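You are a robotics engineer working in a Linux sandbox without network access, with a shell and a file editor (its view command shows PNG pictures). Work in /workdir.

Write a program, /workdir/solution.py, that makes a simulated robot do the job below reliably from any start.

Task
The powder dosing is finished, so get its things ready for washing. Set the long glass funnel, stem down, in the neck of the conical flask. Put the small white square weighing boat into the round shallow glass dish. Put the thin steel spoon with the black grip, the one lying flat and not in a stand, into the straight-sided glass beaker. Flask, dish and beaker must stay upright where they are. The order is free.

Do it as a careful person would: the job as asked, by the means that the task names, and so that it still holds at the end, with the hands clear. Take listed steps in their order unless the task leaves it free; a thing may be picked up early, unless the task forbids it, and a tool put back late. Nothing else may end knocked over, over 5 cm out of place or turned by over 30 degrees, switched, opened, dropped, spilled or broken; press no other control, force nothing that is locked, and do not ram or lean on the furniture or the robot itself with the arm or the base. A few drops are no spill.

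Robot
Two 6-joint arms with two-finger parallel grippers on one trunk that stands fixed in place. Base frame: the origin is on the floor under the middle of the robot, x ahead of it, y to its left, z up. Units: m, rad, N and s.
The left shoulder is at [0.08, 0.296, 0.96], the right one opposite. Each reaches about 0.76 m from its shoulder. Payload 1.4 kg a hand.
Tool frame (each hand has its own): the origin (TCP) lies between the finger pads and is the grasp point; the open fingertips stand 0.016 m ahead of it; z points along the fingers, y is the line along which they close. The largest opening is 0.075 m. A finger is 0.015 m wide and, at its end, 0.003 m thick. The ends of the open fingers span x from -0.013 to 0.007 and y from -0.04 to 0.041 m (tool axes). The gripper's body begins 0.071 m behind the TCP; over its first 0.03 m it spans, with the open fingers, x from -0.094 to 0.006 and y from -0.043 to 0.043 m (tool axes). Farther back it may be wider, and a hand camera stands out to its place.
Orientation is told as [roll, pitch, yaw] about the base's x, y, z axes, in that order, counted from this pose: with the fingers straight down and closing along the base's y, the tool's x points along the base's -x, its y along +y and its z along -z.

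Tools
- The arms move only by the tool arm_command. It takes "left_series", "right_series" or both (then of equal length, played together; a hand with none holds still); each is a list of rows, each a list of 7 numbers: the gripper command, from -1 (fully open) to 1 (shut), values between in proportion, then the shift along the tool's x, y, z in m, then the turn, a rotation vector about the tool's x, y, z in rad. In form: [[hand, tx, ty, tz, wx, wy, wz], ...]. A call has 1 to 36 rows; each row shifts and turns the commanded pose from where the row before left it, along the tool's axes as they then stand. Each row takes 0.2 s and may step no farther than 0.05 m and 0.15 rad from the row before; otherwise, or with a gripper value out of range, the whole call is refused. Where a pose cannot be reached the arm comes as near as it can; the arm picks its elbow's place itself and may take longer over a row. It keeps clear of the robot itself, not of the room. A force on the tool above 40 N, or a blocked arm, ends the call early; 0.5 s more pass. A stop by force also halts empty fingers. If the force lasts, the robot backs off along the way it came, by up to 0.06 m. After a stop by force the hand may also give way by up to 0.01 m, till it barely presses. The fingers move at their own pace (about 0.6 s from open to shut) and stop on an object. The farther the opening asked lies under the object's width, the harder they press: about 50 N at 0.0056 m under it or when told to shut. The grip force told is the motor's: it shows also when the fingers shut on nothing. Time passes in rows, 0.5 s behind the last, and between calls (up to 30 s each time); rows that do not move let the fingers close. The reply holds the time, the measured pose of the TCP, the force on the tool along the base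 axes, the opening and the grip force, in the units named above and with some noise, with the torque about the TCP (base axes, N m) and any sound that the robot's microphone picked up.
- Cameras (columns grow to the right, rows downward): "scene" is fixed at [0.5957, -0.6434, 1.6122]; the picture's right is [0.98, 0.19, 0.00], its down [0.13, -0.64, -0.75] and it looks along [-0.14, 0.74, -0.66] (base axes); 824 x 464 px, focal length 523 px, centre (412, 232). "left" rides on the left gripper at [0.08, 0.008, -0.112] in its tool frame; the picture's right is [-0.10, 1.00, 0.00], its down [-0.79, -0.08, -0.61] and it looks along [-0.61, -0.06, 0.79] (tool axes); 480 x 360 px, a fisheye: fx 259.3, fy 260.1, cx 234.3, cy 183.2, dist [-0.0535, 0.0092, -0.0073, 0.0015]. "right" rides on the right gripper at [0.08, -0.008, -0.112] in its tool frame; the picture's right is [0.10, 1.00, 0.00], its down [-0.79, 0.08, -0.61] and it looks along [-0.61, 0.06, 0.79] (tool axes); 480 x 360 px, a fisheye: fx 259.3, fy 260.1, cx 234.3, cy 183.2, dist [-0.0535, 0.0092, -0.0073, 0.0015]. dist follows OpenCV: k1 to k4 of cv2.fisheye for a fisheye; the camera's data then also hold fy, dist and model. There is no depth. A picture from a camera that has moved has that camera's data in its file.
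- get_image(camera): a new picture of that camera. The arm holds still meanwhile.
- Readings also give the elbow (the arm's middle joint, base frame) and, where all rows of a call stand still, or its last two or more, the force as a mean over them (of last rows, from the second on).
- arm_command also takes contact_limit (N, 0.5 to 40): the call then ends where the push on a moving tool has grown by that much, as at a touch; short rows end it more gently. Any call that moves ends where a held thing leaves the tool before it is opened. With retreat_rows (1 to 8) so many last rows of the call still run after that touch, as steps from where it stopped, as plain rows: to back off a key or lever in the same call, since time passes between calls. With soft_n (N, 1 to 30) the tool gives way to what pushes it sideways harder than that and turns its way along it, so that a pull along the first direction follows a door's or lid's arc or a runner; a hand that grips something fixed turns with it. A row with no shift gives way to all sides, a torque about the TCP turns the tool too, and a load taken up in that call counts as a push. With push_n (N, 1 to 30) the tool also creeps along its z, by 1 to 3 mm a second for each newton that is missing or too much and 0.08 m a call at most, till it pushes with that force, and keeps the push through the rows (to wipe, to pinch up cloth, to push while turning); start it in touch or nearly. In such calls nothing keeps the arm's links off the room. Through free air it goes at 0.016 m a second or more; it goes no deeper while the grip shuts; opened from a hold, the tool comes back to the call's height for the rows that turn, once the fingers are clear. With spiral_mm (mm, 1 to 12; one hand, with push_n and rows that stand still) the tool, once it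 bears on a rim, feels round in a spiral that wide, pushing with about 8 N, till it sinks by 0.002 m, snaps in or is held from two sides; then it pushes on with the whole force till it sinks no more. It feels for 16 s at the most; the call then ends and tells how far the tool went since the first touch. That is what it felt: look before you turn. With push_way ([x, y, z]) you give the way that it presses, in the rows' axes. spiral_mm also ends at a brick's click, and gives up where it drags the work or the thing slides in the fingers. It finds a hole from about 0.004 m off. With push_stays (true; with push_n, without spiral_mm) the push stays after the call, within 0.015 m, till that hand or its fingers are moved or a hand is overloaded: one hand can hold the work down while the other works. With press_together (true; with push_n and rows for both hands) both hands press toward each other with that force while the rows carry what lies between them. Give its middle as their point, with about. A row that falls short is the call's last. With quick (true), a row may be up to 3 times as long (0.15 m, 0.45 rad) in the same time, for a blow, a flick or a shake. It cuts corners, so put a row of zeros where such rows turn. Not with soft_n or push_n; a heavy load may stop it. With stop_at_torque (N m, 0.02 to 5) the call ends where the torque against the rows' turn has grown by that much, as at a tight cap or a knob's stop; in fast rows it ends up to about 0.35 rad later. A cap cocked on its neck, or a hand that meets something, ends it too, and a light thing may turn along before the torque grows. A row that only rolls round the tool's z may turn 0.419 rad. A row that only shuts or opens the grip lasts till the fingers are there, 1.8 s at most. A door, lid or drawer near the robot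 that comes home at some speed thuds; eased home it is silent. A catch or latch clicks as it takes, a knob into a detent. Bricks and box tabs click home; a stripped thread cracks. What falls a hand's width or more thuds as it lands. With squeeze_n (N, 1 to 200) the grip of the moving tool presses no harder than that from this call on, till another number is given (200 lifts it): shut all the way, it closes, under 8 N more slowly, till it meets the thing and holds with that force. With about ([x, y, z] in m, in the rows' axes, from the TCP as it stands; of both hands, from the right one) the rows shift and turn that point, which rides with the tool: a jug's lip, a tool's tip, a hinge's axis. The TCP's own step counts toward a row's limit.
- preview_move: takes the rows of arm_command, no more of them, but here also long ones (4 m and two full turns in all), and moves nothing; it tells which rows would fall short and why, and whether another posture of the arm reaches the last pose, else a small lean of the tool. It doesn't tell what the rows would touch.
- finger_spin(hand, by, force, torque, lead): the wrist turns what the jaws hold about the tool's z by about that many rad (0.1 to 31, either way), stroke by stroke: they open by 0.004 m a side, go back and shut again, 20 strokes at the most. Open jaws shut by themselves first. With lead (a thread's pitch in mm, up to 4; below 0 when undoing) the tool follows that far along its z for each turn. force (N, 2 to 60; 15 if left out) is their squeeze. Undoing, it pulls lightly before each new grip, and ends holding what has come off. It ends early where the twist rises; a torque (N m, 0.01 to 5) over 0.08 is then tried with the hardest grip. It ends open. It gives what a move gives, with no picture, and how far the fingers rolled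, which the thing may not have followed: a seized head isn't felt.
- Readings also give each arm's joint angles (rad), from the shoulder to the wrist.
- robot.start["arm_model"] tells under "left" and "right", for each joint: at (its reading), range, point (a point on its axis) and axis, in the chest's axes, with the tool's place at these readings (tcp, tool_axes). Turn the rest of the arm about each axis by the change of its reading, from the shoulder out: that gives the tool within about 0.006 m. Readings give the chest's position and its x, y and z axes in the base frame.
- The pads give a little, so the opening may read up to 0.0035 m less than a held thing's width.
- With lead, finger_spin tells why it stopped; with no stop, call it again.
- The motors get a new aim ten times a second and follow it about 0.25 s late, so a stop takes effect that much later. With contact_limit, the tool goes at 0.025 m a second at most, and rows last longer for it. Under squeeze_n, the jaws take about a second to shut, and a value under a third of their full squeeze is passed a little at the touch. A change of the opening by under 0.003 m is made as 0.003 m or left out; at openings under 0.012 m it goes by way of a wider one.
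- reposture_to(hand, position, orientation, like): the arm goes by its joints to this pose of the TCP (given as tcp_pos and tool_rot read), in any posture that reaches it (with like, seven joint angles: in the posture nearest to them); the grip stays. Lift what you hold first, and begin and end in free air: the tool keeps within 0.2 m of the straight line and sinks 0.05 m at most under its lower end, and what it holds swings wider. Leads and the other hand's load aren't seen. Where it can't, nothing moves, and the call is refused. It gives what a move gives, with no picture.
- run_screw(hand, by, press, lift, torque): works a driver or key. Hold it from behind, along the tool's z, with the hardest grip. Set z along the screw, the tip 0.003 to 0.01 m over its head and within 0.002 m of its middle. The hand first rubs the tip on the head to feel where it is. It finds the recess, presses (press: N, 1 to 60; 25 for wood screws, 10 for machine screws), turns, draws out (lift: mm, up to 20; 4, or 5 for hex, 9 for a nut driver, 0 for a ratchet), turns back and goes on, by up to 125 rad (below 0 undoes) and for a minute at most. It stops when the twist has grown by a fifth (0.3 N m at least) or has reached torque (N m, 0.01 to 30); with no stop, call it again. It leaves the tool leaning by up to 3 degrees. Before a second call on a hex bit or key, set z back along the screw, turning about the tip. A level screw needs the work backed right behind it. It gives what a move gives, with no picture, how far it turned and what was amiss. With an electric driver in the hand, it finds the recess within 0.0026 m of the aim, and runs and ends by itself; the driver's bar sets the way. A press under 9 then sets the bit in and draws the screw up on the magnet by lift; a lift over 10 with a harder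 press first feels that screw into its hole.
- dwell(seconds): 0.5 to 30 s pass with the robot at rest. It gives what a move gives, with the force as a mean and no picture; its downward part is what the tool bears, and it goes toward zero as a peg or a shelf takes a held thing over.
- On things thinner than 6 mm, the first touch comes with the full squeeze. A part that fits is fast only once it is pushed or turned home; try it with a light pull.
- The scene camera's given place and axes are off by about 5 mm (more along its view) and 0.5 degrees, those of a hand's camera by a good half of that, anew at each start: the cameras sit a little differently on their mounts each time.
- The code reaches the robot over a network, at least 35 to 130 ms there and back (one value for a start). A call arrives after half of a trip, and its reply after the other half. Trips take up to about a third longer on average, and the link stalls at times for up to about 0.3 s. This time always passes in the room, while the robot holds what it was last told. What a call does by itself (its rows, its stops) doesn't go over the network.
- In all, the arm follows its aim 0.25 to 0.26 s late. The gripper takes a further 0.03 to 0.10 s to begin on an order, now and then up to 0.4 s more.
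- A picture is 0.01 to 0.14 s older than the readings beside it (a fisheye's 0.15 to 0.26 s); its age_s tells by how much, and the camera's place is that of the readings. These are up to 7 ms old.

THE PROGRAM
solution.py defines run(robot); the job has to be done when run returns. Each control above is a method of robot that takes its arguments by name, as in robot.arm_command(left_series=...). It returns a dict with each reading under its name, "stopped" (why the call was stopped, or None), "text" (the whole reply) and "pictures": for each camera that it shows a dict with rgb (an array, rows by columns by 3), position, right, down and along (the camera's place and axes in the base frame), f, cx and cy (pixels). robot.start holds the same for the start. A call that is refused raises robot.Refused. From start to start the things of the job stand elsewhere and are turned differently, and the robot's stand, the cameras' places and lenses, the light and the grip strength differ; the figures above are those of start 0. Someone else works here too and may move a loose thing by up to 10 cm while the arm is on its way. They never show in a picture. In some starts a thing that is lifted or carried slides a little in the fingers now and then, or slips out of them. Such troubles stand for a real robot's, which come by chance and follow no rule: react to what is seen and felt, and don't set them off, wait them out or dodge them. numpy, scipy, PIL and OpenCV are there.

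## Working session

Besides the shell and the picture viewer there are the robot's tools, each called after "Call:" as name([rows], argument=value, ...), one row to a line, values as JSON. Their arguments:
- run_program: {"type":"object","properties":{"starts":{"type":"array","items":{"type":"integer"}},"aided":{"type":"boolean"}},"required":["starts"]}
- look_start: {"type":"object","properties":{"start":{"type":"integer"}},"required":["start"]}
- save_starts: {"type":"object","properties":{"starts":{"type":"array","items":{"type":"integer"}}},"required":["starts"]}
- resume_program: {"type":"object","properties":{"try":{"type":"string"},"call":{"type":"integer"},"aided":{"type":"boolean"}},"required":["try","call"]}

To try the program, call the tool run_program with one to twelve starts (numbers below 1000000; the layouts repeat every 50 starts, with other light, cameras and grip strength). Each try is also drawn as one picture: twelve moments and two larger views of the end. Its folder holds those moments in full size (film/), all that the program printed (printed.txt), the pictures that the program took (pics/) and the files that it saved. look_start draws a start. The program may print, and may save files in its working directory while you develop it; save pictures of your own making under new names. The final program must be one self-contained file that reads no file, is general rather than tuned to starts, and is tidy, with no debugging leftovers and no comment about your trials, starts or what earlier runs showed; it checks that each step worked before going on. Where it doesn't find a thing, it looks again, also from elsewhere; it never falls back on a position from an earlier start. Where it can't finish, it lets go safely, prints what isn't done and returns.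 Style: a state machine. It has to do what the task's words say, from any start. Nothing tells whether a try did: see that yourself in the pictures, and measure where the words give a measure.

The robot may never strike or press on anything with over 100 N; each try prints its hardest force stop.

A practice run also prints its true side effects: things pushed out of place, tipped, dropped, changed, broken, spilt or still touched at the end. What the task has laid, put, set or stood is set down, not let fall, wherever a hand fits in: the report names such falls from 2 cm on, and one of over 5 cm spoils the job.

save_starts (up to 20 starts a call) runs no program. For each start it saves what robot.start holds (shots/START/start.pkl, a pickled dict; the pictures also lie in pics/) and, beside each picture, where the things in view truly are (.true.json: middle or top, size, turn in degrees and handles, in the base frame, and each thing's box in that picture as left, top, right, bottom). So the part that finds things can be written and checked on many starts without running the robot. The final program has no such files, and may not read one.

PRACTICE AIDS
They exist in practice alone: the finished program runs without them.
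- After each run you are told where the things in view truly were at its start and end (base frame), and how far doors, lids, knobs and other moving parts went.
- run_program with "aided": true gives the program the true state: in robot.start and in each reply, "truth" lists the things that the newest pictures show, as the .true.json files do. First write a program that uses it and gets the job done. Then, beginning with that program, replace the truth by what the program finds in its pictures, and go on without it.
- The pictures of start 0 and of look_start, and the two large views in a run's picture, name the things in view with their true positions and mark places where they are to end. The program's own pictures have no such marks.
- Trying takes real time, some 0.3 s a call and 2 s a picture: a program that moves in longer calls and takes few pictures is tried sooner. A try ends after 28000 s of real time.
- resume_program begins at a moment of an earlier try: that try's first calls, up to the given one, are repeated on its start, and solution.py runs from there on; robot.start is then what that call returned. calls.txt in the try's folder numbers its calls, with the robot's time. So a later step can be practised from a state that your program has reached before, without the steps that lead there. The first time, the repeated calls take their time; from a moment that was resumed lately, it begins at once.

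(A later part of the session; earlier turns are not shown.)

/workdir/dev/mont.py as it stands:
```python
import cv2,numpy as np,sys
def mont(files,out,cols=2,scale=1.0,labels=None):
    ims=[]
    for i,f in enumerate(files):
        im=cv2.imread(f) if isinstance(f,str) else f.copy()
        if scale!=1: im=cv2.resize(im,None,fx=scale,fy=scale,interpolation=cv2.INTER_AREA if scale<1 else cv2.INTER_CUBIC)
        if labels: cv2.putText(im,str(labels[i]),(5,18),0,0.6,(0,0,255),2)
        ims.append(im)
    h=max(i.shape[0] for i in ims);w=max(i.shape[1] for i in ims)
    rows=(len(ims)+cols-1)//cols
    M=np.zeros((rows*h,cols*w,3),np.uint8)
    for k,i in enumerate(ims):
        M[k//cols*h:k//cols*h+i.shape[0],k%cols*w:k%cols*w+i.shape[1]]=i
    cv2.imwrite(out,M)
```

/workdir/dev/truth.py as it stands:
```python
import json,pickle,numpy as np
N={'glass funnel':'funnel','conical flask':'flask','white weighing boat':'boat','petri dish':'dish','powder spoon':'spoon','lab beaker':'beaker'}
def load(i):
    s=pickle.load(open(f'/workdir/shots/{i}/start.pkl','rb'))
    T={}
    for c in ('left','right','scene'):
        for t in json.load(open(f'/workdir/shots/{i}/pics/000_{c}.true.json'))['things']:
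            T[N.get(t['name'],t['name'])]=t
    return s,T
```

View /workdir/dev/z.png

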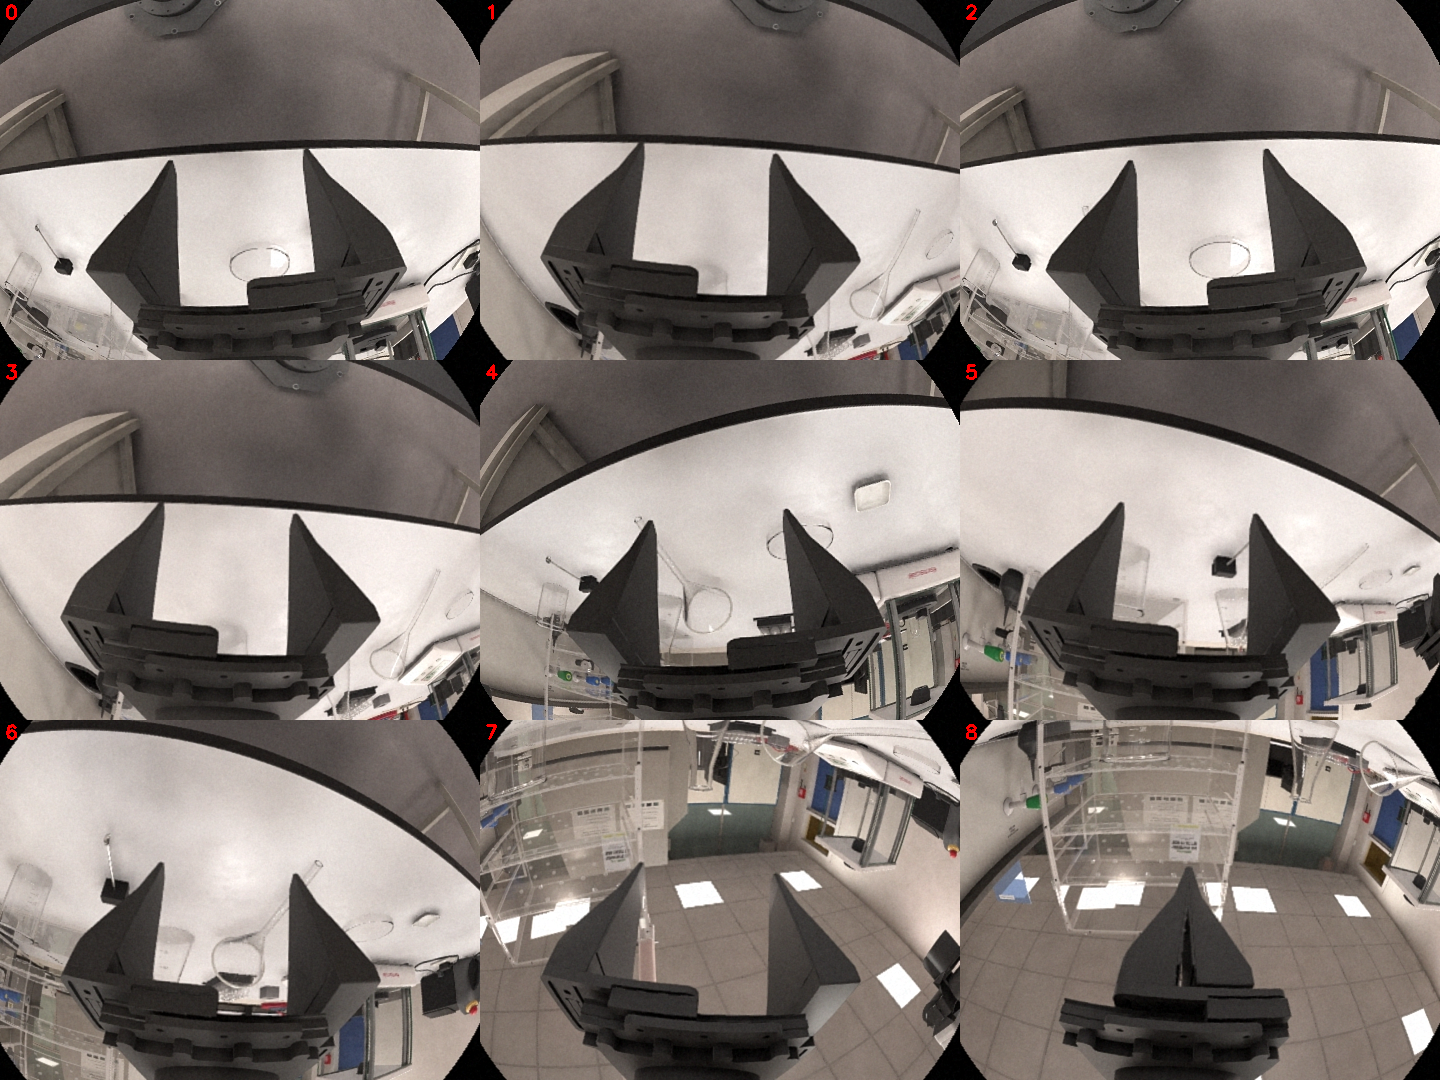

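View /workdir/dev/z2.png

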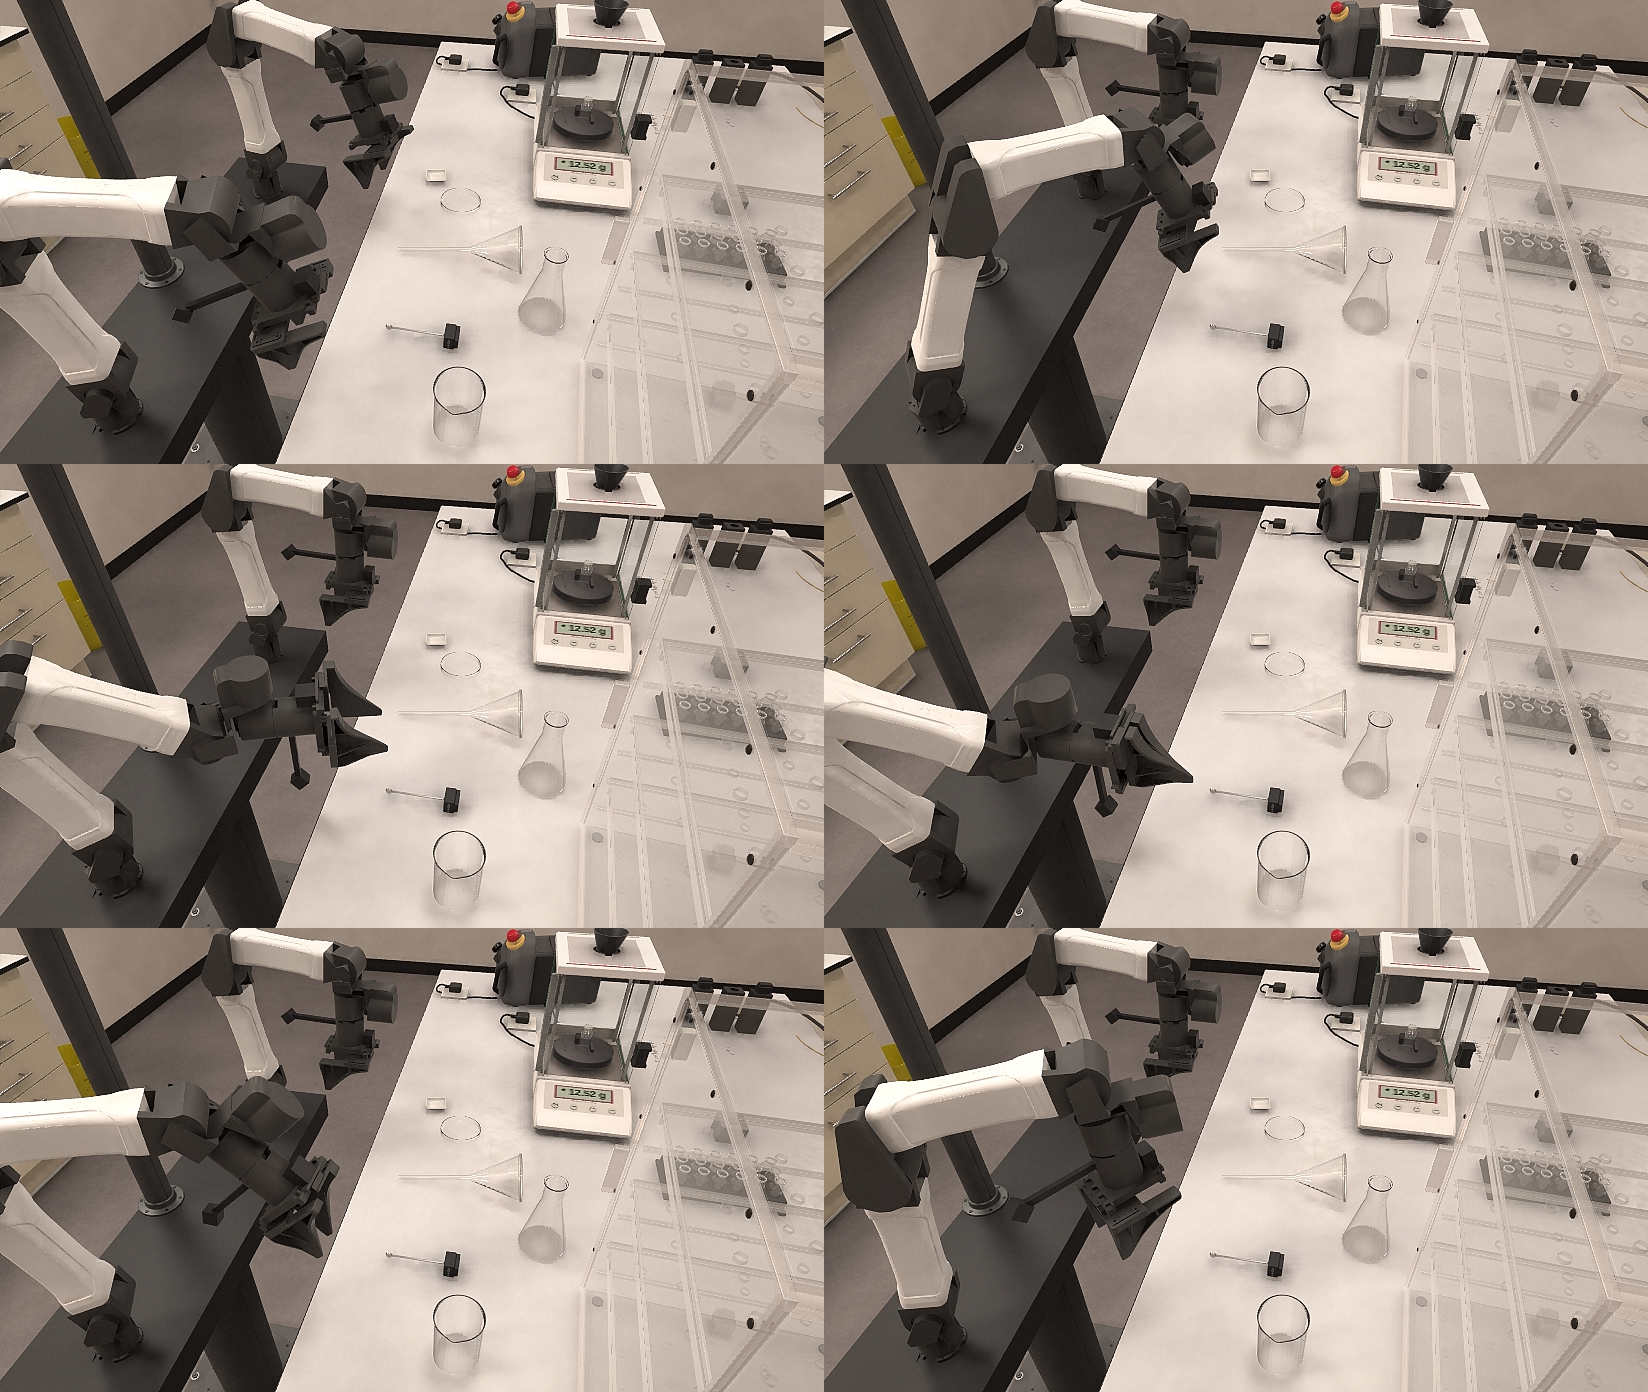

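```bash
cd /workdir/dev; cat > kin.py <<'E'
import numpy as np
from scipy.spatial.transform import Rotation as Rot
DOWN=np.diag([-1.,1,-1])
SIDE={'left':1,'right':-1}
LO=np.array([-2.58,-1.536,0.24,-1.536,-1.536,-2.059]);HI=np.array([2.58,2.059,3.054,1.536,1.536,2.059])
def rx(a): c,s=np.cos(a),np.sin(a);return np.array([[1,0,0],[0,c,-s],[0,s,c]])
def ry(a): c,s=np.cos(a),np.sin(a);return np.array([[c,0,s],[0,1,0],[-s,0,c]])
def rz(a): c,s=np.cos(a),np.sin(a);return np.array([[c,-s,0],[s,c,0],[0,0,1]])
def ori(yaw,tilt,roll=0): return Rot.from_euler('ZYX',[yaw,-tilt,roll],degrees=True).as_matrix()@DOWN
def joints(r,h):
    q=r[h+'_joint angles'];s=-SIDE[h]
    return np.array([s*q[0],q[1],q[3],q[4],s*(q[5]-np.pi/2),s*q[6]])
def fk(h,q):
    A=rz(q[0]);S=np.array([.06,.3*SIDE[h],.96])+A@[.02,0,0]
    E=S+A@ry(q[1])@[0,0,.264];W=E+A@ry(q[1]+q[2])@[-.06,0,.245]
    B=A@ry(q[1]+q[2]+q[3]);Y=W+B@[0,0,.074];R=B@rx(q[4])@rz(q[5])
    return Y+R@[.044,0,.1664],R,(S,E,W,Y)
def ik(h,p,R):
    Y=p-R@[.044,0,.1664]-[.06,.3*SIDE[h],.96]
    a1=np.arctan2(Y[1],Y[0]);M=rz(-a1)@R
    th=np.arctan2(M[0,2],M[2,2])
    if th<-1: th+=2*np.pi
    a6=-np.arcsin(M[1,2]);a7=np.arctan2(M[1,0],M[1,1])
    r=np.hypot(Y[0],Y[1])-.02-.074*np.sin(th);z=Y[2]-.074*np.cos(th)
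    L1,L2=.264,np.hypot(.06,.245);d=np.hypot(r,z)
    b=np.arccos(np.clip((d*d-L1*L1-L2*L2)/(2*L1*L2),-1,1))
    q2=np.arctan2(r,z)-np.arctan2(L2*np.sin(b),L1+L2*np.cos(b));q4=b+np.arctan2(.06,.245)
    return np.array([a1,q2,q4,th-q2-q4,a6,a7]),L1+L2-d
def ok(h,p,R,m=.03):
    q,sl=ik(h,np.array(p,float),R);return sl>.003 and (q>LO+m).all() and (q<HI-m).all()
if __name__=='__main__':
    from truth import *
    np.set_printoptions(precision=3,suppress=True)
    for i in (0,1):
      s,T=load(i)
      for h in SIDE:
        q=joints(s,h);p,R,_=fk(h,q);print(p-s[h+'_tcp_pos'],ik(h,p,R)[0]-q, Rot.from_matrix(R@DOWN).as_euler('xyz')-s[h+'_tool_rot'])
    for tilt in (0,10,20,30,40,50,60,75,90,110,125):
        print(tilt,end=': ')
        for z in (.92,.96,1.02,1.07,1.12,1.17,1.22,1.3):
            xs=[x for x in np.arange(.2,.9,.005) if ok('left',[x,.3,z],ori(0,tilt))]
            print(f'z{z}:',f'{xs[0]-.06:.2f}-{xs[-1]-.06:.3f}' if xs else '-',end='  ')
        print()
E
python3 kin.py
```

```text
[-0.  0.  0.] [-0. -0.  0. -0. -0. -0.] [ 0. -0.  0.]
[-0. -0. -0.] [-0. -0.  0.  0.  0.  0.] [ 0.001 -0.     0.   ]
[-0. -0. -0.] [ 0. -0. -0.  0.  0.  0.] [ 0.    -0.001 -0.   ]
[-0. -0. -0.] [ 0. -0. -0.  0. -0.  0.] [-0.     0.001  0.   ]
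0: z0.92: 0.14-0.435  z0.96: 0.14-0.400  z1.02: 0.17-0.285  z1.07: -  z1.12: -  z1.17: -  z1.22: -  z1.3: -  
10: z0.92: 0.14-0.485  z0.96: 0.14-0.465  z1.02: 0.14-0.400  z1.07: -  z1.12: -  z1.17: -  z1.22: -  z1.3: -  
20: z0.92: 0.14-0.530  z0.96: 0.14-0.510  z1.02: 0.14-0.475  z1.07: 0.15-0.415  z1.12: -  z1.17: -  z1.22: -  z1.3: -  
30: z0.92: 0.14-0.575  z0.96: 0.14-0.560  z1.02: 0.14-0.525  z1.07: 0.14-0.485  z1.12: 0.17-0.425  z1.17: -  z1.22: -  z1.3: -  
40: z0.92: 0.14-0.620  z0.96: 0.14-0.605  z1.02: 0.14-0.575  z1.07: 0.14-0.540  z1.12: 0.14-0.490  z1.17: 0.18-0.430  z1.22: -  z1.3: -  
50: z0.92: 0.14-0.665  z0.96: 0.14-0.650  z1.02: 0.14-0.625  z1.07: 0.14-0.590  z1.12: 0.14-0.550  z1.17: 0.14-0.495  z1.22: 0.18-0.425  z1.3: -  
60: z0.92: 0.18-0.705  z0.96: 0.16-0.690  z1.02: 0.14-0.670  z1.07: 0.14-0.640  z1.12: 0.14-0.605  z1.17: 0.14-0.560  z1.22: 0.14-0.500  z1.3: 0.26-0.325  
75: z0.92: 0.31-0.745  z0.96: 0.22-0.740  z1.02: 0.19-0.725  z1.07: 0.15-0.705  z1.12: 0.15-0.680  z1.17: 0.15-0.645  z1.22: 0.15-0.600  z1.3: 0.15-0.495  
90: z0.92: 0.44-0.770  z0.96: 0.35-0.770  z1.02: 0.24-0.760  z1.07: 0.21-0.745  z1.12: 0.17-0.730  z1.17: 0.17-0.705  z1.22: 0.17-0.670  z1.3: 0.17-0.600  
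110: z0.92: 0.65-0.765  z0.96: 0.63-0.770  z1.02: 0.57-0.770  z1.07: 0.33-0.765  z1.12: 0.23-0.760  z1.17: 0.20-0.745  z1.22: 0.18-0.725  z1.3: 0.18-0.675  
125: z0.92: 0.71-0.735  z0.96: 0.71-0.745  z1.02: 0.69-0.750  z1.07: 0.66-0.755  z1.12: 0.60-0.750  z1.17: 0.22-0.740  z1.22: 0.19-0.730  z1.3: 0.17-0.695  
```

```bash
cd /workdir; (sed '/^if __name__/,$d' dev/kin.py; cat <<'E'
import pickle
def pose(r,h): return np.array(r[h+'_tcp_pos']),Rot.from_euler('xyz',r[h+'_tool_rot']).as_matrix()@DOWN
def rows(poses,g):
    return [[g,*map(float,Ra.T@(pb-pa)),*map(float,Rot.from_matrix(Ra.T@Rb).as_rotvec())] for (pa,Ra),(pb,Rb) in zip(poses,poses[1:])]
def run(robot):
    np.set_printoptions(precision=4,suppress=True)
    S={'r':robot.start};log=[]
    def go(h,p,R,g=-1):
        p=np.array(p,float)
        assert ok(h,p,R),(h,p)
        q0=joints(S['r'],h);q1=ik(h,p,R)[0]
        for n in range(1,37):
            rr=rows([fk(h,q0+(q1-q0)*k/n)[:2] for k in range(n+1)],g);a=np.array(rr)
            if np.linalg.norm(a[:,1:4],axis=1).max()<.035 and np.linalg.norm(a[:,4:],axis=1).max()<.11: break
        r=S['r']=robot.arm_command(**{h+'_series':rr+[[g,0,0,0,0,0,0]]})
        a,b=pose(r,h)
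        print(h,'t',r['t'],'err',a-p,np.degrees(Rot.from_matrix(b@R.T).as_rotvec()).round(2),r[h+'_force'],r['stopped'])
    def snap(*cams):
        for c in cams:
            x=robot.get_image(camera=c);x['cam']=c;x['r']=S['r'];log.append(x)
    for h,s in SIDE.items():
        go(h,[.3,.3*s,1.05],ori(0,15));go(h,[.3,.3*s,1.12],ori(0,35))
    snap('scene')
    for h,s in SIDE.items():
        for x,y,z,yaw,tilt,roll in [(.40,.3,1.09,0,25,0),(.47,.28,1.11,0,30,0),(.46,.15,1.11,-20,30,0),(.46,.05,1.11,-30,38,0),(.5,0,1.14,-30,50,0),(.5,.1,1.14,0,45,-15),(.5,.1,1.14,-50,45,10),(.55,.2,1.16,-10,55,0),(.5,.3,1.17,-40,50,0),(.45,.3,1.13,20,40,10),(.4,.4,1.13,-50,35,-10),(.40,.3,1.09,0,25,0)]:
            if not ok(h,[x,y*s,z],ori(yaw*s,tilt,roll*s)): print('skip',x,y,z);continue
            go(h,[x,y*s,z],ori(yaw*s,tilt,roll*s));snap(h)
        for d in [(0,0,-.002)]*3+[(0,0,.002)]*3+[(0.002,0,0)]*3+[(0,0.002,0)]*3+[(0,-0.002,0)]*3:
            p,R=pose(S['r'],h);S['r']=robot.arm_command(**{h+'_series':[[-1,*map(float,R.T@d),0,0,0]]})
            if s==1: print(d,pose(S['r'],h)[0]-p)
        go(h,[.3,.3*s,1.12],ori(0,35))
    pickle.dump(log,open('log.pkl','wb'))
E
) > solution.py
```

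```text
(no output)
```

Call:
run_program(starts=[0,7,8], aided=true)

```text
start 0: the program ran to its end; ended at 74 s after 81 calls; force stops 0; side effects: none; picture: runs/004_start0/film.png
truly, at the start (base frame, m): glass funnel middle [0.545, 0.1, 0.934], turned 180.0 degrees; conical flask middle [0.707, -0.013, 0.982], turned 78.0 degrees; white weighing boat middle [0.462, 0.361, 0.915], turned 11.0 degrees; petri dish middle [0.53, 0.272, 0.917], turned -176.0 degrees; powder spoon middle [0.51, -0.1, 0.924], turned -179.0 degrees; lab beaker middle [0.586, -0.249, 0.957], turned 84.0 degrees; balance power key middle [0.727, 0.345, 0.959], slid to -0.0 (shut 0.0, open 0.002)
truly, at the end (base frame, m): glass funnel middle [0.545, 0.1, 0.934], turned 180.0 degrees; conical flask middle [0.707, -0.013, 0.982], turned 78.0 degrees; white weighing boat middle [0.462, 0.361, 0.915], turned 11.0 degrees; petri dish middle [0.53, 0.272, 0.917], turned -176.0 degrees; powder spoon middle [0.51, -0.1, 0.924], turned -179.0 degrees; lab beaker middle [0.586, -0.249, 0.957], turned 84.0 degrees
truly, parts that move: balance power key slides from 0 (shut) to 2 (open) mm: -0 at the start, -0 to -0 on the way, -0 at the end; balance front door slides from 0 (shut) to 160 (open) mm: 0 at the start, 0 to 0 on the way, 0 at the end; balance tare key slides from 0 (shut) to 2 (open) mm: -0 at the start, -0 to -0 on the way, -0 at the end; balance calibrate key slides from 0 (shut) to 2 (open) mm: -0 at the start, -0 to -0 on the way, -0 at the end; balance print key slides from 0 (shut) to 2 (open) mm: -0 at the start, -0 to -0 on the way, -0 at the end; weighing pan slides from 0 (shut) to 3 (open) mm: 0 at the start, 0 to 0 on the way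, 0 at the end; acrylic cabinet door turns from 0 (shut) to 100 (open) degrees: 0 at the start, 0 to 0 on the way, 0 at the end; middle acrylic tray slides from 0 (shut) to 170 (open) mm: 0 at the start, 0 to 0 on the way, 0 at the end
[-1.2, -0.3, 0.7] None
left t 11.7 err [ 0.0011 -0.0003  0.0004] [-0.03  0.35  0.55] [-5.2, 1.8, -5.0] None
left t 13.1 err [-0.0014 -0.0006 -0.0041] [ 0.27  0.65 -0.49] [3.6, -2.9, 3.0] None
left t 14.5 err [ 0.0006  0.001  -0.0012] [0.11 0.05 0.12] [-5.5, 5.1, -5.3] None
left t 16.1 err [ 0.0017 -0.0013 -0.0032] [ 0.44  0.31 -0.25] [5.4, -2.6, 4.7] None
left t 18.2 err [-0.0029 -0.0003  0.0074] [-0.67 -1.22  0.61] [-4.8, 2.3, -5.2] None
left t 20.2 err [ 0.0036 -0.002  -0.0088] [ 0.51  1.42 -1.08] [5.8, -1.8, 4.9] None
left t 22.2 err [-0.0037  0.0027  0.0059] [-0.32 -1.18  1.2 ] [-3.9, -1.9, -4.9] None
left t 25.4 err [ 0.0019 -0.0009 -0.0043] [-0.34  0.74 -0.86] [2.2, -0.3, 0.5] None
skip 0.4 0.4 1.13
left t 27.2 err [ 0.0011 -0.0005  0.0014] [ 0.11 -0.61  0.34] [3.3, -0.6, 3.1] None
(0, 0, -0.002) [-0.0007 -0.0001 -0.002 ]
(0, 0, -0.002) [-0.0004 -0.0002 -0.0012]
(0, 0, -0.002) [-0.0003  0.0003 -0.0035]
(0, 0, 0.002) [ 0.     -0.0002 -0.0001]
(0, 0, 0.002) [0.0004 0.     0.0038]
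(0, 0, 0.002) [-0.0005 -0.0001  0.0021]
(0.002, 0, 0) [0.0007 0.     0.0025]
(0.002, 0, 0) [0.002  0.0004 0.001 ]
(0.002, 0, 0) [ 0.0009  0.     -0.0006]
(0, 0.002, 0) [ 0.0004  0.0018 -0.0003]
(0, 0.002, 0) [-0.0002  0.002   0.    ]
(0, 0.002, 0) [0.     0.0018 0.    ]
(0, -0.002, 0) [ 0.0002 -0.001   0.0001]
(0, -0.002, 0) [ 0.0002 -0.0016  0.0001]
(0, -0.002, 0) [-0.0001 -0.0019 -0.0001]
left t 40.1 err [ 0.0009 -0.0004 -0.0011] [0.09 0.74 0.12] [1.4, 0.6, 2.2] None
right t 41.6 err [-0.0012 -0.0001  0.0047] [ 0.1  -1.13  0.05] [-5.2, 0.7, -4.6] None
right t 43.1 err [ 0.0005 -0.0013  0.0002] [-0.1  -0.08  0.34] [-6.2, -0.6, -4.9] None
right t 44.7 err [0.0026 0.0008 0.0006] [ 0.17 -0.03 -0.72] [-5.4, -0.3, -4.2] None
right t 46.1 err [-0.0016 -0.0003  0.0001] [-0.24  0.41  0.37] [2.0, 1.4, 2.7] None
right t 47.6 err [-0.0005 -0.0009  0.0013] [ 0.38 -0.14  0.39] [0.5, 1.3, 1.1] None
right t 49.4 err [ 0.0018  0.0027 -0.0074] [-1.02  0.7  -0.2 ] [4.2, 1.8, 3.2] None
right t 51.4 err [-0.0028  0.0001  0.0045] [ 0.65 -0.62 -0.27] [1.6, 1.3, 2.7] None
right t 53.4 err [ 0.0017  0.0011 -0.0053] [-0.35  1.15  0.81] [4.3, 1.0, 3.8] None
right t 55.4 err [-0.003  -0.0017  0.0067] [ 0.24 -1.31 -1.09] [-0.2, -0.1, 0.7] None
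right t 58.6 err [ 0.0007 -0.0007 -0.0057] [0.09 1.25 0.65] [4.1, 0.5, 2.7] None
skip 0.4 0.4 1.13
right t 60.6 err [0.0024 0.0013 0.002 ] [-0.26 -0.78 -0.41] [3.0, 0.4, 1.7] None
right t 73.5 err [ 0.0012 -0.0003 -0.0011] [ 0.09  0.57 -0.05] [1.3, 0.3, 3.2] None

start 7: the program ran to its end; ended at 78 s after 81 calls; force stops 0; side effects: none; picture: runs/004_start7/film.png
truly, at the start (base frame, m): glass funnel middle [0.495, 0.05, 0.934], turned 180.0 degrees; conical flask middle [0.725, 0.033, 0.982], turned -145.0 degrees; white weighing boat middle [0.398, 0.196, 0.915], turned -15.0 degrees; petri dish middle [0.527, 0.234, 0.917], turned 1.0 degrees; powder spoon middle [0.46, -0.15, 0.924], turned -179.0 degrees; lab beaker middle [0.63, -0.146, 0.957], turned -164.0 degrees; balance power key middle [0.677, 0.295, 0.959], slid to -0.0 (shut 0.0, open 0.002); balance front door middle [0.642, 0.47, 1.099], slid to 0.0 (shut 0.0, open 0.16); balance tare key middle [0.717, 0.295, 0.959], slid to -0.0 (shut 0.0, open 0.002)
truly, at the end (base frame, m): glass funnel middle [0.495, 0.05, 0.934], turned 180.0 degrees; conical flask middle [0.725, 0.033, 0.982], turned -145.0 degrees; white weighing boat middle [0.398, 0.196, 0.915], turned -15.0 degrees; petri dish middle [0.527, 0.234, 0.917], turned 1.0 degrees; powder spoon middle [0.46, -0.15, 0.924], turned -179.0 degrees; lab beaker middle [0.63, -0.146, 0.957], turned -164.0 degrees; balance front door middle [0.642, 0.47, 1.099], slid to 0.0 (shut 0.0, open 0.16); acrylic cabinet door middle [0.708, -0.332, 1.163], turned to 0.0 degrees (shut 0.0, open 100.0)
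truly, parts that move: balance power key slides from 0 (shut) to 2 (open) mm: -0 at the start, -0 to -0 on the way, -0 at the end; balance front door slides from 0 (shut) to 160 (open) mm: 0 at the start, 0 to 0 on the way, 0 at the end; balance tare key slides from 0 (shut) to 2 (open) mm: -0 at the start, -0 to -0 on the way, -0 at the end; acrylic cabinet door turns from 0 (shut) to 100 (open) degrees: 0 at the start, 0 to 0 on the way, 0 at the end; weighing pan slides from 0 (shut) to 3 (open) mm: 0 at the start, 0 to 0 on the way, 0 at the end; balance far door slides from 0 (shut) to 160 (open) mm: 0 at the start, 0 to 0 on the way, 0 at the end; balance calibrate key slides from 0 (shut) to 2 (open) mm: -0 at the start, -0 to -0 on the way, -0 at the end; balance print key slides from 0 (shut) to 2 (open) mm: -0 at the start, -0 to -0 on the way, -0 at the end
3] [2.1, 0.9, 2.2] None
left t 11.7 err [0.0009 0.0011 0.0023] [-0.01 -0.32  0.58] [-4.7, 2.4, -4.5] None
left t 13.3 err [-0.002  -0.0003 -0.0003] [-0.01  0.62 -0.67] [-0.3, -0.4, 1.0] None
left t 14.8 err [0.0006 0.0016 0.0011] [ 0.22 -0.28  0.2 ] [-0.1, -0.7, 1.1] None
left t 16.6 err [ 0.0047 -0.0049 -0.0066] [0.72 0.31 0.15] [2.4, -1.9, 1.3] None
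left t 18.7 err [-0.0041  0.0017  0.0022] [-0.42 -0.01  0.35] [0.3, -1.0, -0.3] None
left t 20.9 err [ 0.0002 -0.0007 -0.0036] [-0.04  0.7  -0.6 ] [4.5, -1.6, 3.5] None
left t 23.1 err [-0.001   0.001   0.0056] [ 0.   -1.08  0.85] [-6.2, -3.5, -6.7] None
left t 26.4 err [ 0.0016  0.0003 -0.0041] [-0.25  0.77 -0.67] [7.6, -0.5, 6.5] None
skip 0.4 0.4 1.13
left t 28.4 err [-0.0004 -0.0018 -0.0011] [ 0.26 -0.27  0.69] [0.2, -2.3, -1.5] None
(0, 0, -0.002) [-0.0009  0.0003 -0.002 ]
(0, 0, -0.002) [-0.0007  0.0006 -0.0013]
(0, 0, -0.002) [ 0.0002  0.0002 -0.0025]
(0, 0, 0.002) [0.     0.     0.0001]
(0, 0, 0.002) [0.0005 0.0003 0.0019]
(0, 0, 0.002) [0.0004 0.0001 0.0047]
(0.002, 0, 0) [ 0.0013 -0.0003  0.001 ]
(0.002, 0, 0) [0.0018 0.0004 0.0007]
(0.002, 0, 0) [ 0.0021 -0.0001  0.0005]
(0, 0.002, 0) [ 0.      0.0012 -0.0003]
(0, 0.002, 0) [0.0001 0.0029 0.    ]
(0, 0.002, 0) [-0.0001  0.0018  0.    ]
(0, -0.002, 0) [-0.0001 -0.0013  0.    ]
(0, -0.002, 0) [-0.0001 -0.0004  0.    ]
(0, -0.002, 0) [ 0.0004 -0.0024  0.    ]
left t 42.4 err [ 0.0016 -0.0009  0.0021] [0.   0.34 0.  ] [1.8, 1.6, 2.1] None
right t 44.0 err [ 0.0003 -0.0011  0.0025] [-0.1  -1.01 -0.22] [-2.9, 0.2, -3.3] None
right t 45.5 err [ 0.0001 -0.0006  0.0036] [ 0.1  -0.42  0.34] [-5.2, -1.3, -4.5] None
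right t 47.3 err [ 0.0022  0.0001 -0.0005] [-0.12  0.05 -0.98] [-4.6, -1.8, -4.7] None
right t 48.8 err [-0.002  -0.002   0.0005] [-0.14  0.6   0.56] [-5.0, -3.2, -3.9] None
right t 50.4 err [ 0.0005 -0.     -0.0003] [-0.09 -0.07  0.24] [-8.1, -5.6, -6.3] None
right t 52.1 err [ 0.0004  0.0019 -0.0078] [-0.73  0.59 -0.03] [7.6, 4.3, 6.5] None
right t 54.2 err [-0.0013 -0.0005  0.0075] [ 0.68 -0.76 -0.64] [1.5, 1.6, 2.1] None
right t 56.4 err [ 0.0029  0.0026 -0.008 ] [-0.33  1.04  0.93] [5.9, 0.8, 4.0] None
right t 58.5 err [-0.001  -0.0015  0.0035] [ 0.05 -0.58 -0.92] [6.9, -0.7, 7.0] None
right t 61.9 err [-0.0007  0.0002 -0.0032] [0.22 0.54 0.83] [3.8, -0.4, 3.7] None
skip 0.4 0.4 1.13
right t 63.8 err [0.0026 0.001  0.0019] [-0.26 -0.5  -0.7 ] [4.2, 0.1, 2.4] None
right t 77.8 err [-0.0001 -0.0007  0.    ] [0.24 0.68 0.16] [1.6, 0.4, 2.7] None

start 8: the program ran to its end; ended at 74 s after 81 calls; force stops 0; side effects: none; picture: runs/004_start8/film.png
truly, at the start (base frame, m): glass funnel middle [0.495, 0.05, 0.934], turned 180.0 degrees; conical flask middle [0.647, -0.067, 0.982], turned -164.0 degrees; white weighing boat middle [0.562, 0.27, 0.915], turned -143.0 degrees; petri dish middle [0.453, 0.262, 0.917], turned -9.0 degrees; powder spoon middle [0.46, -0.15, 0.924], turned -179.0 degrees; lab beaker middle [0.625, -0.196, 0.957], turned -20.0 degrees; balance power key middle [0.677, 0.295, 0.959], slid to -0.0 (shut 0.0, open 0.002); balance front door middle [0.642, 0.47, 1.099], slid to 0.0 (shut 0.0, open 0.16); balance tare key middle [0.717, 0.295, 0.959], slid to -0.0 (shut 0.0, open 0.002)
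truly, at the end (base frame, m): glass funnel middle [0.495, 0.05, 0.934], turned 180.0 degrees; conical flask middle [0.647, -0.067, 0.982], turned -164.0 degrees; white weighing boat middle [0.562, 0.27, 0.915], turned -143.0 degrees; petri dish middle [0.453, 0.262, 0.917], turned -9.0 degrees; powder spoon middle [0.46, -0.15, 0.924], turned -179.0 degrees; lab beaker middle [0.625, -0.196, 0.957], turned -20.0 degrees; balance front door middle [0.642, 0.47, 1.099], slid to 0.0 (shut 0.0, open 0.16); balance power key middle [0.677, 0.295, 0.959], slid to -0.0 (shut 0.0, open 0.002); acrylic cabinet door middle [0.708, -0.332, 1.163], turned to 0.0 degrees (shut 0.0, open 100.0)
truly, parts that move: balance power key slides from 0 (shut) to 2 (open) mm: -0 at the start, -0 to -0 on the way, -0 at the end; balance front door slides from 0 (shut) to 160 (open) mm: 0 at the start, 0 to 0 on the way, 0 at the end; balance tare key slides from 0 (shut) to 2 (open) mm: -0 at the start, -0 to -0 on the way, -0 at the end; acrylic cabinet door turns from 0 (shut) to 100 (open) degrees: 0 at the start, 0 to 0 on the way, 0 at the end; balance calibrate key slides from 0 (shut) to 2 (open) mm: -0 at the start, -0 to -0 on the way, -0 at the end; weighing pan slides from 0 (shut) to 3 (open) mm: 0 at the start, 0 to 0 on the way, 0 at the end; balance print key slides from 0 (shut) to 2 (open) mm: -0 at the start, -0 to -0 on the way, -0 at the end; balance far door slides from 0 (shut) to 160 (open) mm: 0 at the start, 0 to 0 on the way, 0 at the end
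3, 0.5, -3.6] None
left t 11.2 err [ 0.0001  0.001  -0.0002] [0.26 0.13 0.4 ] [1.0, -0.5, 0.8] None
left t 12.7 err [-0.0017 -0.0002  0.0022] [-0.11  0.08 -0.53] [-1.8, 1.3, -0.4] None
left t 14.1 err [ 0.0003  0.0023 -0.0011] [0.32 0.19 0.08] [-1.7, 2.2, -1.4] None
left t 15.7 err [ 0.0041 -0.004  -0.0065] [0.48 0.19 0.02] [1.1, -1.3, 0.7] None
left t 17.8 err [-0.0023  0.0013  0.0053] [-0.74 -0.33  0.27] [-4.1, 0.4, -4.1] None
left t 19.8 err [ 0.0026 -0.003  -0.0061] [ 0.25  1.   -0.91] [5.0, -2.8, 4.5] None
left t 21.8 err [-0.0022  0.0017  0.0045] [-0.16 -1.16  0.93] [-2.8, -1.3, -3.6] None
left t 25.1 err [ 0.0005  0.0019 -0.0038] [-0.15  0.87 -0.28] [3.9, -1.8, 4.3] None
skip 0.4 0.4 1.13
left t 26.9 err [ 0.0017 -0.0019  0.0009] [ 0.16 -0.38  0.36] [2.9, -0.9, 1.8] None
(0, 0, -0.002) [-0.001  -0.0001 -0.0022]
(0, 0, -0.002) [-0.0008 -0.0001 -0.0028]
(0, 0, -0.002) [-0.0006  0.0002 -0.0011]
(0, 0, 0.002) [ 0.     -0.0001  0.0002]
(0, 0, 0.002) [0.0001 0.0001 0.0042]
(0, 0, 0.002) [-0.0003  0.0002  0.0019]
(0.002, 0, 0) [0.0011 0.0004 0.0015]
(0.002, 0, 0) [0.0021 0.     0.0005]
(0.002, 0, 0) [ 0.0009  0.0001 -0.0007]
(0, 0.002, 0) [0.0009 0.0016 0.    ]
(0, 0.002, 0) [ 0.0003  0.0016 -0.0001]
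(0, 0.002, 0) [-0.0002  0.0016  0.0004]
(0, -0.002, 0) [ 0.     -0.0004  0.    ]
(0, -0.002, 0) [ 0.0002 -0.0008  0.    ]
(0, -0.002, 0) [-0.0001 -0.0014 -0.0002]
left t 40.1 err [ 0.0007 -0.0007  0.0025] [ 0.   -0.01  0.  ] [0.1, -0.7, 2.7] None
right t 41.6 err [0.0004 0.0017 0.0039] [ 0.1  -1.18 -0.07] [-2.1, 0.2, -1.7] None
right t 43.0 err [ 0.001  -0.003   0.0016] [ 0.2  -0.08  0.29] [-5.4, -1.3, -4.9] None
right t 44.7 err [ 0.0006  0.0014 -0.0003] [-0.03  0.09 -0.58] [-5.3, -1.9, -5.8] None
right t 46.1 err [-0.0032 -0.0014  0.0019] [-0.35  0.14  0.42] [-3.2, -2.4, -2.8] None
right t 47.5 err [ 0.0003 -0.0015 -0.0003] [0.08 0.09 0.33] [-3.5, -3.4, -3.3] None
right t 49.1 err [ 0.0015  0.004  -0.007 ] [-0.77  0.59 -0.24] [6.8, 3.9, 7.0] None
right t 51.2 err [-0.0016 -0.0004  0.0077] [ 0.81 -0.87 -0.64] [-2.2, -0.2, -1.6] None
right t 53.2 err [ 0.0038  0.0026 -0.0087] [-0.68  1.09  0.75] [5.3, 1.8, 4.9] None
right t 55.3 err [-0.003  -0.001   0.0065] [ 0.26 -1.38 -0.73] [-3.1, 0.9, -2.9] None
right t 58.7 err [ 0.0007 -0.0024 -0.004 ] [0.17 1.47 0.53] [4.4, 0.1, 3.8] None
skip 0.4 0.4 1.13
right t 60.5 err [0.0036 0.0026 0.002 ] [-0.21 -0.9  -0.38] [3.3, 0.4, 2.8] None
right t 73.6 err [ 0.0003 -0.0014 -0.0002] [ 0.    0.39 -0.06] [3.0, 1.3, 4.1] None
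```

```bash
cd /workdir/dev; python3 -c "
from mont import *
import pickle,glob
L=pickle.load(open('../runs/004_start8/log.pkl','rb'))
ims=[x['pictures'][x['cam']]['rgb'][...,::-1].copy() for x in L if x['cam']!='scene']
sel=[1,3,6,7,12,14]
mont([ims[i] for i in sel],'z.png',cols=3,labels=sel,scale=1.2)
print(L[1]['truth'] if 0 else type(L[1]['truth']), str(L[1]['truth'])[:300])
"
```

```text
<class 'list'> [{'name': 'glass funnel', 'centre': [0.495, 0.05, 0.934], 'size': [0.09, 0.09, 0.236], 'yaw': 180.0, 'tilt': 80, 'foot_top_z': [0.87, 0.999]}, {'name': 'conical flask', 'centre': [0.647, -0.067, 0.982], 'size': [0.084, 0.084, 0.145], 'yaw': -164.0, 'tilt': 0, 'foot_top_z': [0.91, 1.055]}, {'name': '
```

View /workdir/dev/z.png

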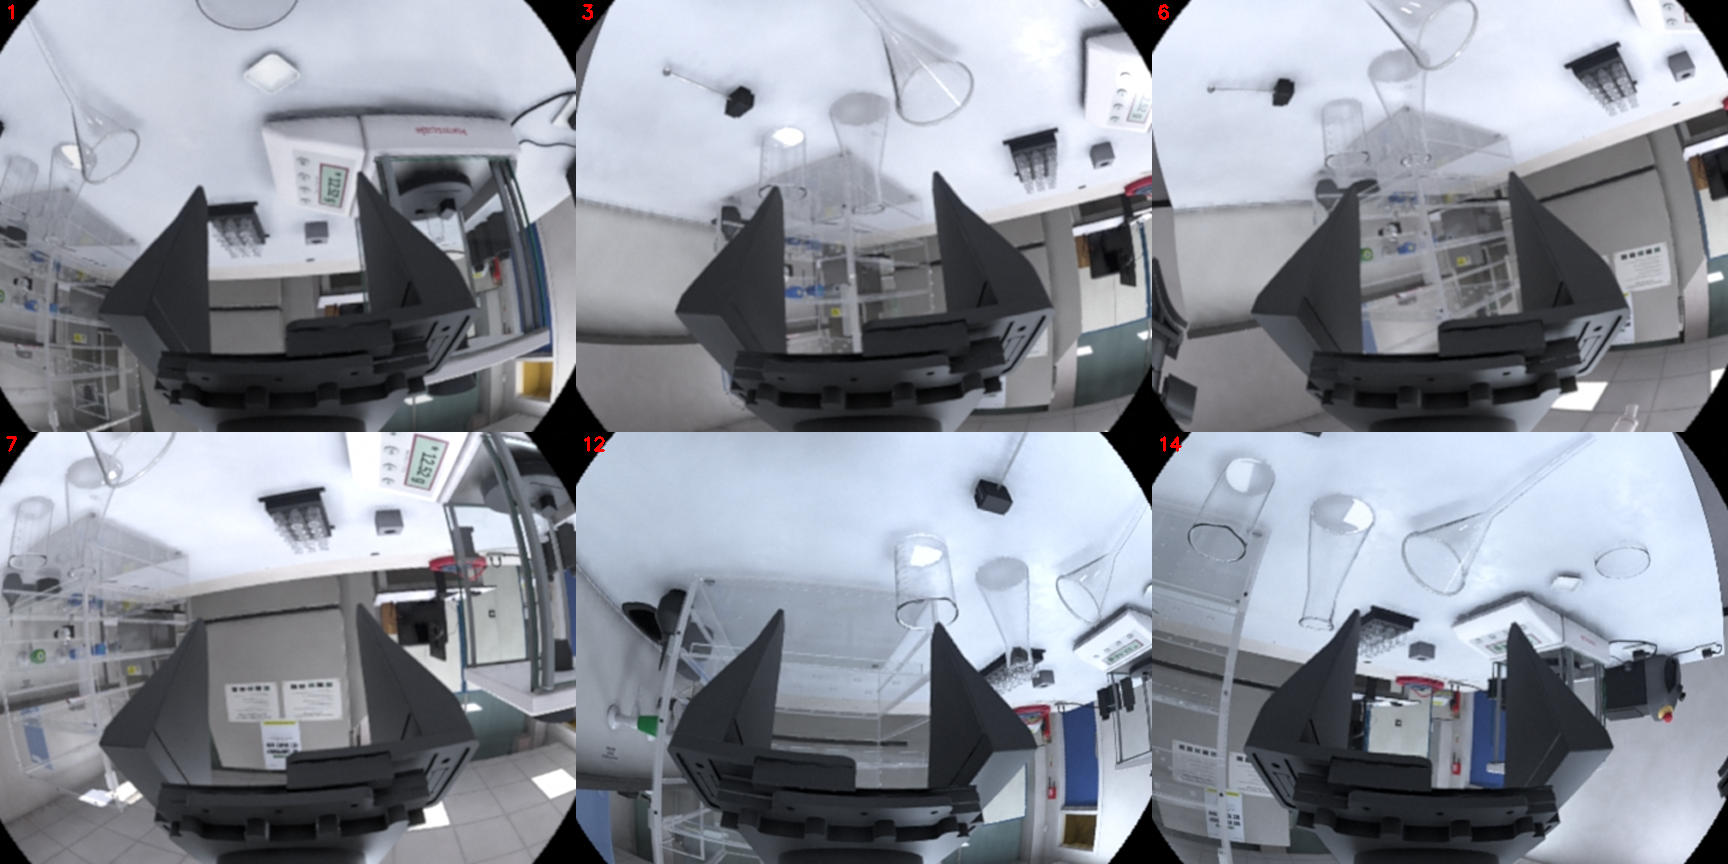

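```bash
cd /workdir/dev; cat > ov0.py <<'E'
from truth import *
from mont import *
from kin import *
import sys
def proj(p,X):
    M=np.array([p['right'],p['down'],p['along']]);Y=(X-p['position'])@M.T
    return np.stack([p['f']*Y[:,0]/Y[:,2]+p['cx'],p['f']*Y[:,1]/Y[:,2]+p['cy']],1)
# rectify objects into a plane through their centre facing the camera (metric grid)
def rect(i,k,w,h,plane):
    s,T=load(i);p=s['pictures']['scene'];c=np.array(T[k]['centre'])
    d=p['position']-c
    if plane=='side':
        e1=np.cross([0,0,1],d);e1/=np.linalg.norm(e1);e2=np.array([0,0,1.])
    elif plane=='funnel':
        e1=np.array([np.cos(np.radians(10)),0,np.sin(np.radians(10))]);e2=np.cross(d,e1);e2/=np.linalg.norm(e2)
    elif plane=='spoon':
        e1=np.array([1.,0,0]);e2=np.cross(d,e1);e2/=np.linalg.norm(e2)
    else: e1=np.array([1.,0,0]);e2=np.array([0,1.,0]);c[2]=T[k]['foot_top_z'][1]
    a,b=np.meshgrid(np.arange(-w,w,1/3000),np.arange(h,-h,-1/3000))
    u=proj(p,(c+a[...,None]*e1+b[...,None]*e2).reshape(-1,3)).reshape(*a.shape,2).astype('f4')
    im=cv2.remap(p['rgb'][...,::-1],u[...,0],u[...,1],cv2.INTER_CUBIC).astype(float)
    m=np.median(im);im=np.clip((im-m)*2.5+170,0,255).astype('u1')
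    for x in np.arange(-12,13)*.01:
        X=int((x+w)*3000);Y=int((h-x)*3000)
        cv2.line(im,(X,0),(X,14 if round(x*100)%5==0 else 6),(0,0,255));cv2.line(im,(0,Y),(14 if round(x*100)%5==0 else 6,Y),(0,0,255))
    return im
a=np.hstack([rect(i,'funnel',.135,.06,'funnel') for i in (3,12)])
b=np.hstack([rect(i,k,.054,.1,'side') for i,k in ((0,'flask'),(1,'flask'),(8,'flask'),(0,'beaker'),(8,'beaker'))])
c=np.hstack([rect(i,'spoon',.081,.03,'spoon') for i in (0,8,12)])
W=max(x.shape[1] for x in (a,b,c))
cv2.imwrite('z.png',np.vstack([np.pad(x,((0,0),(0,W-x.shape[1]),(0,0))) for x in (a,b,c)]))
E
python3 ov0.py
```

```text
(no output)
```

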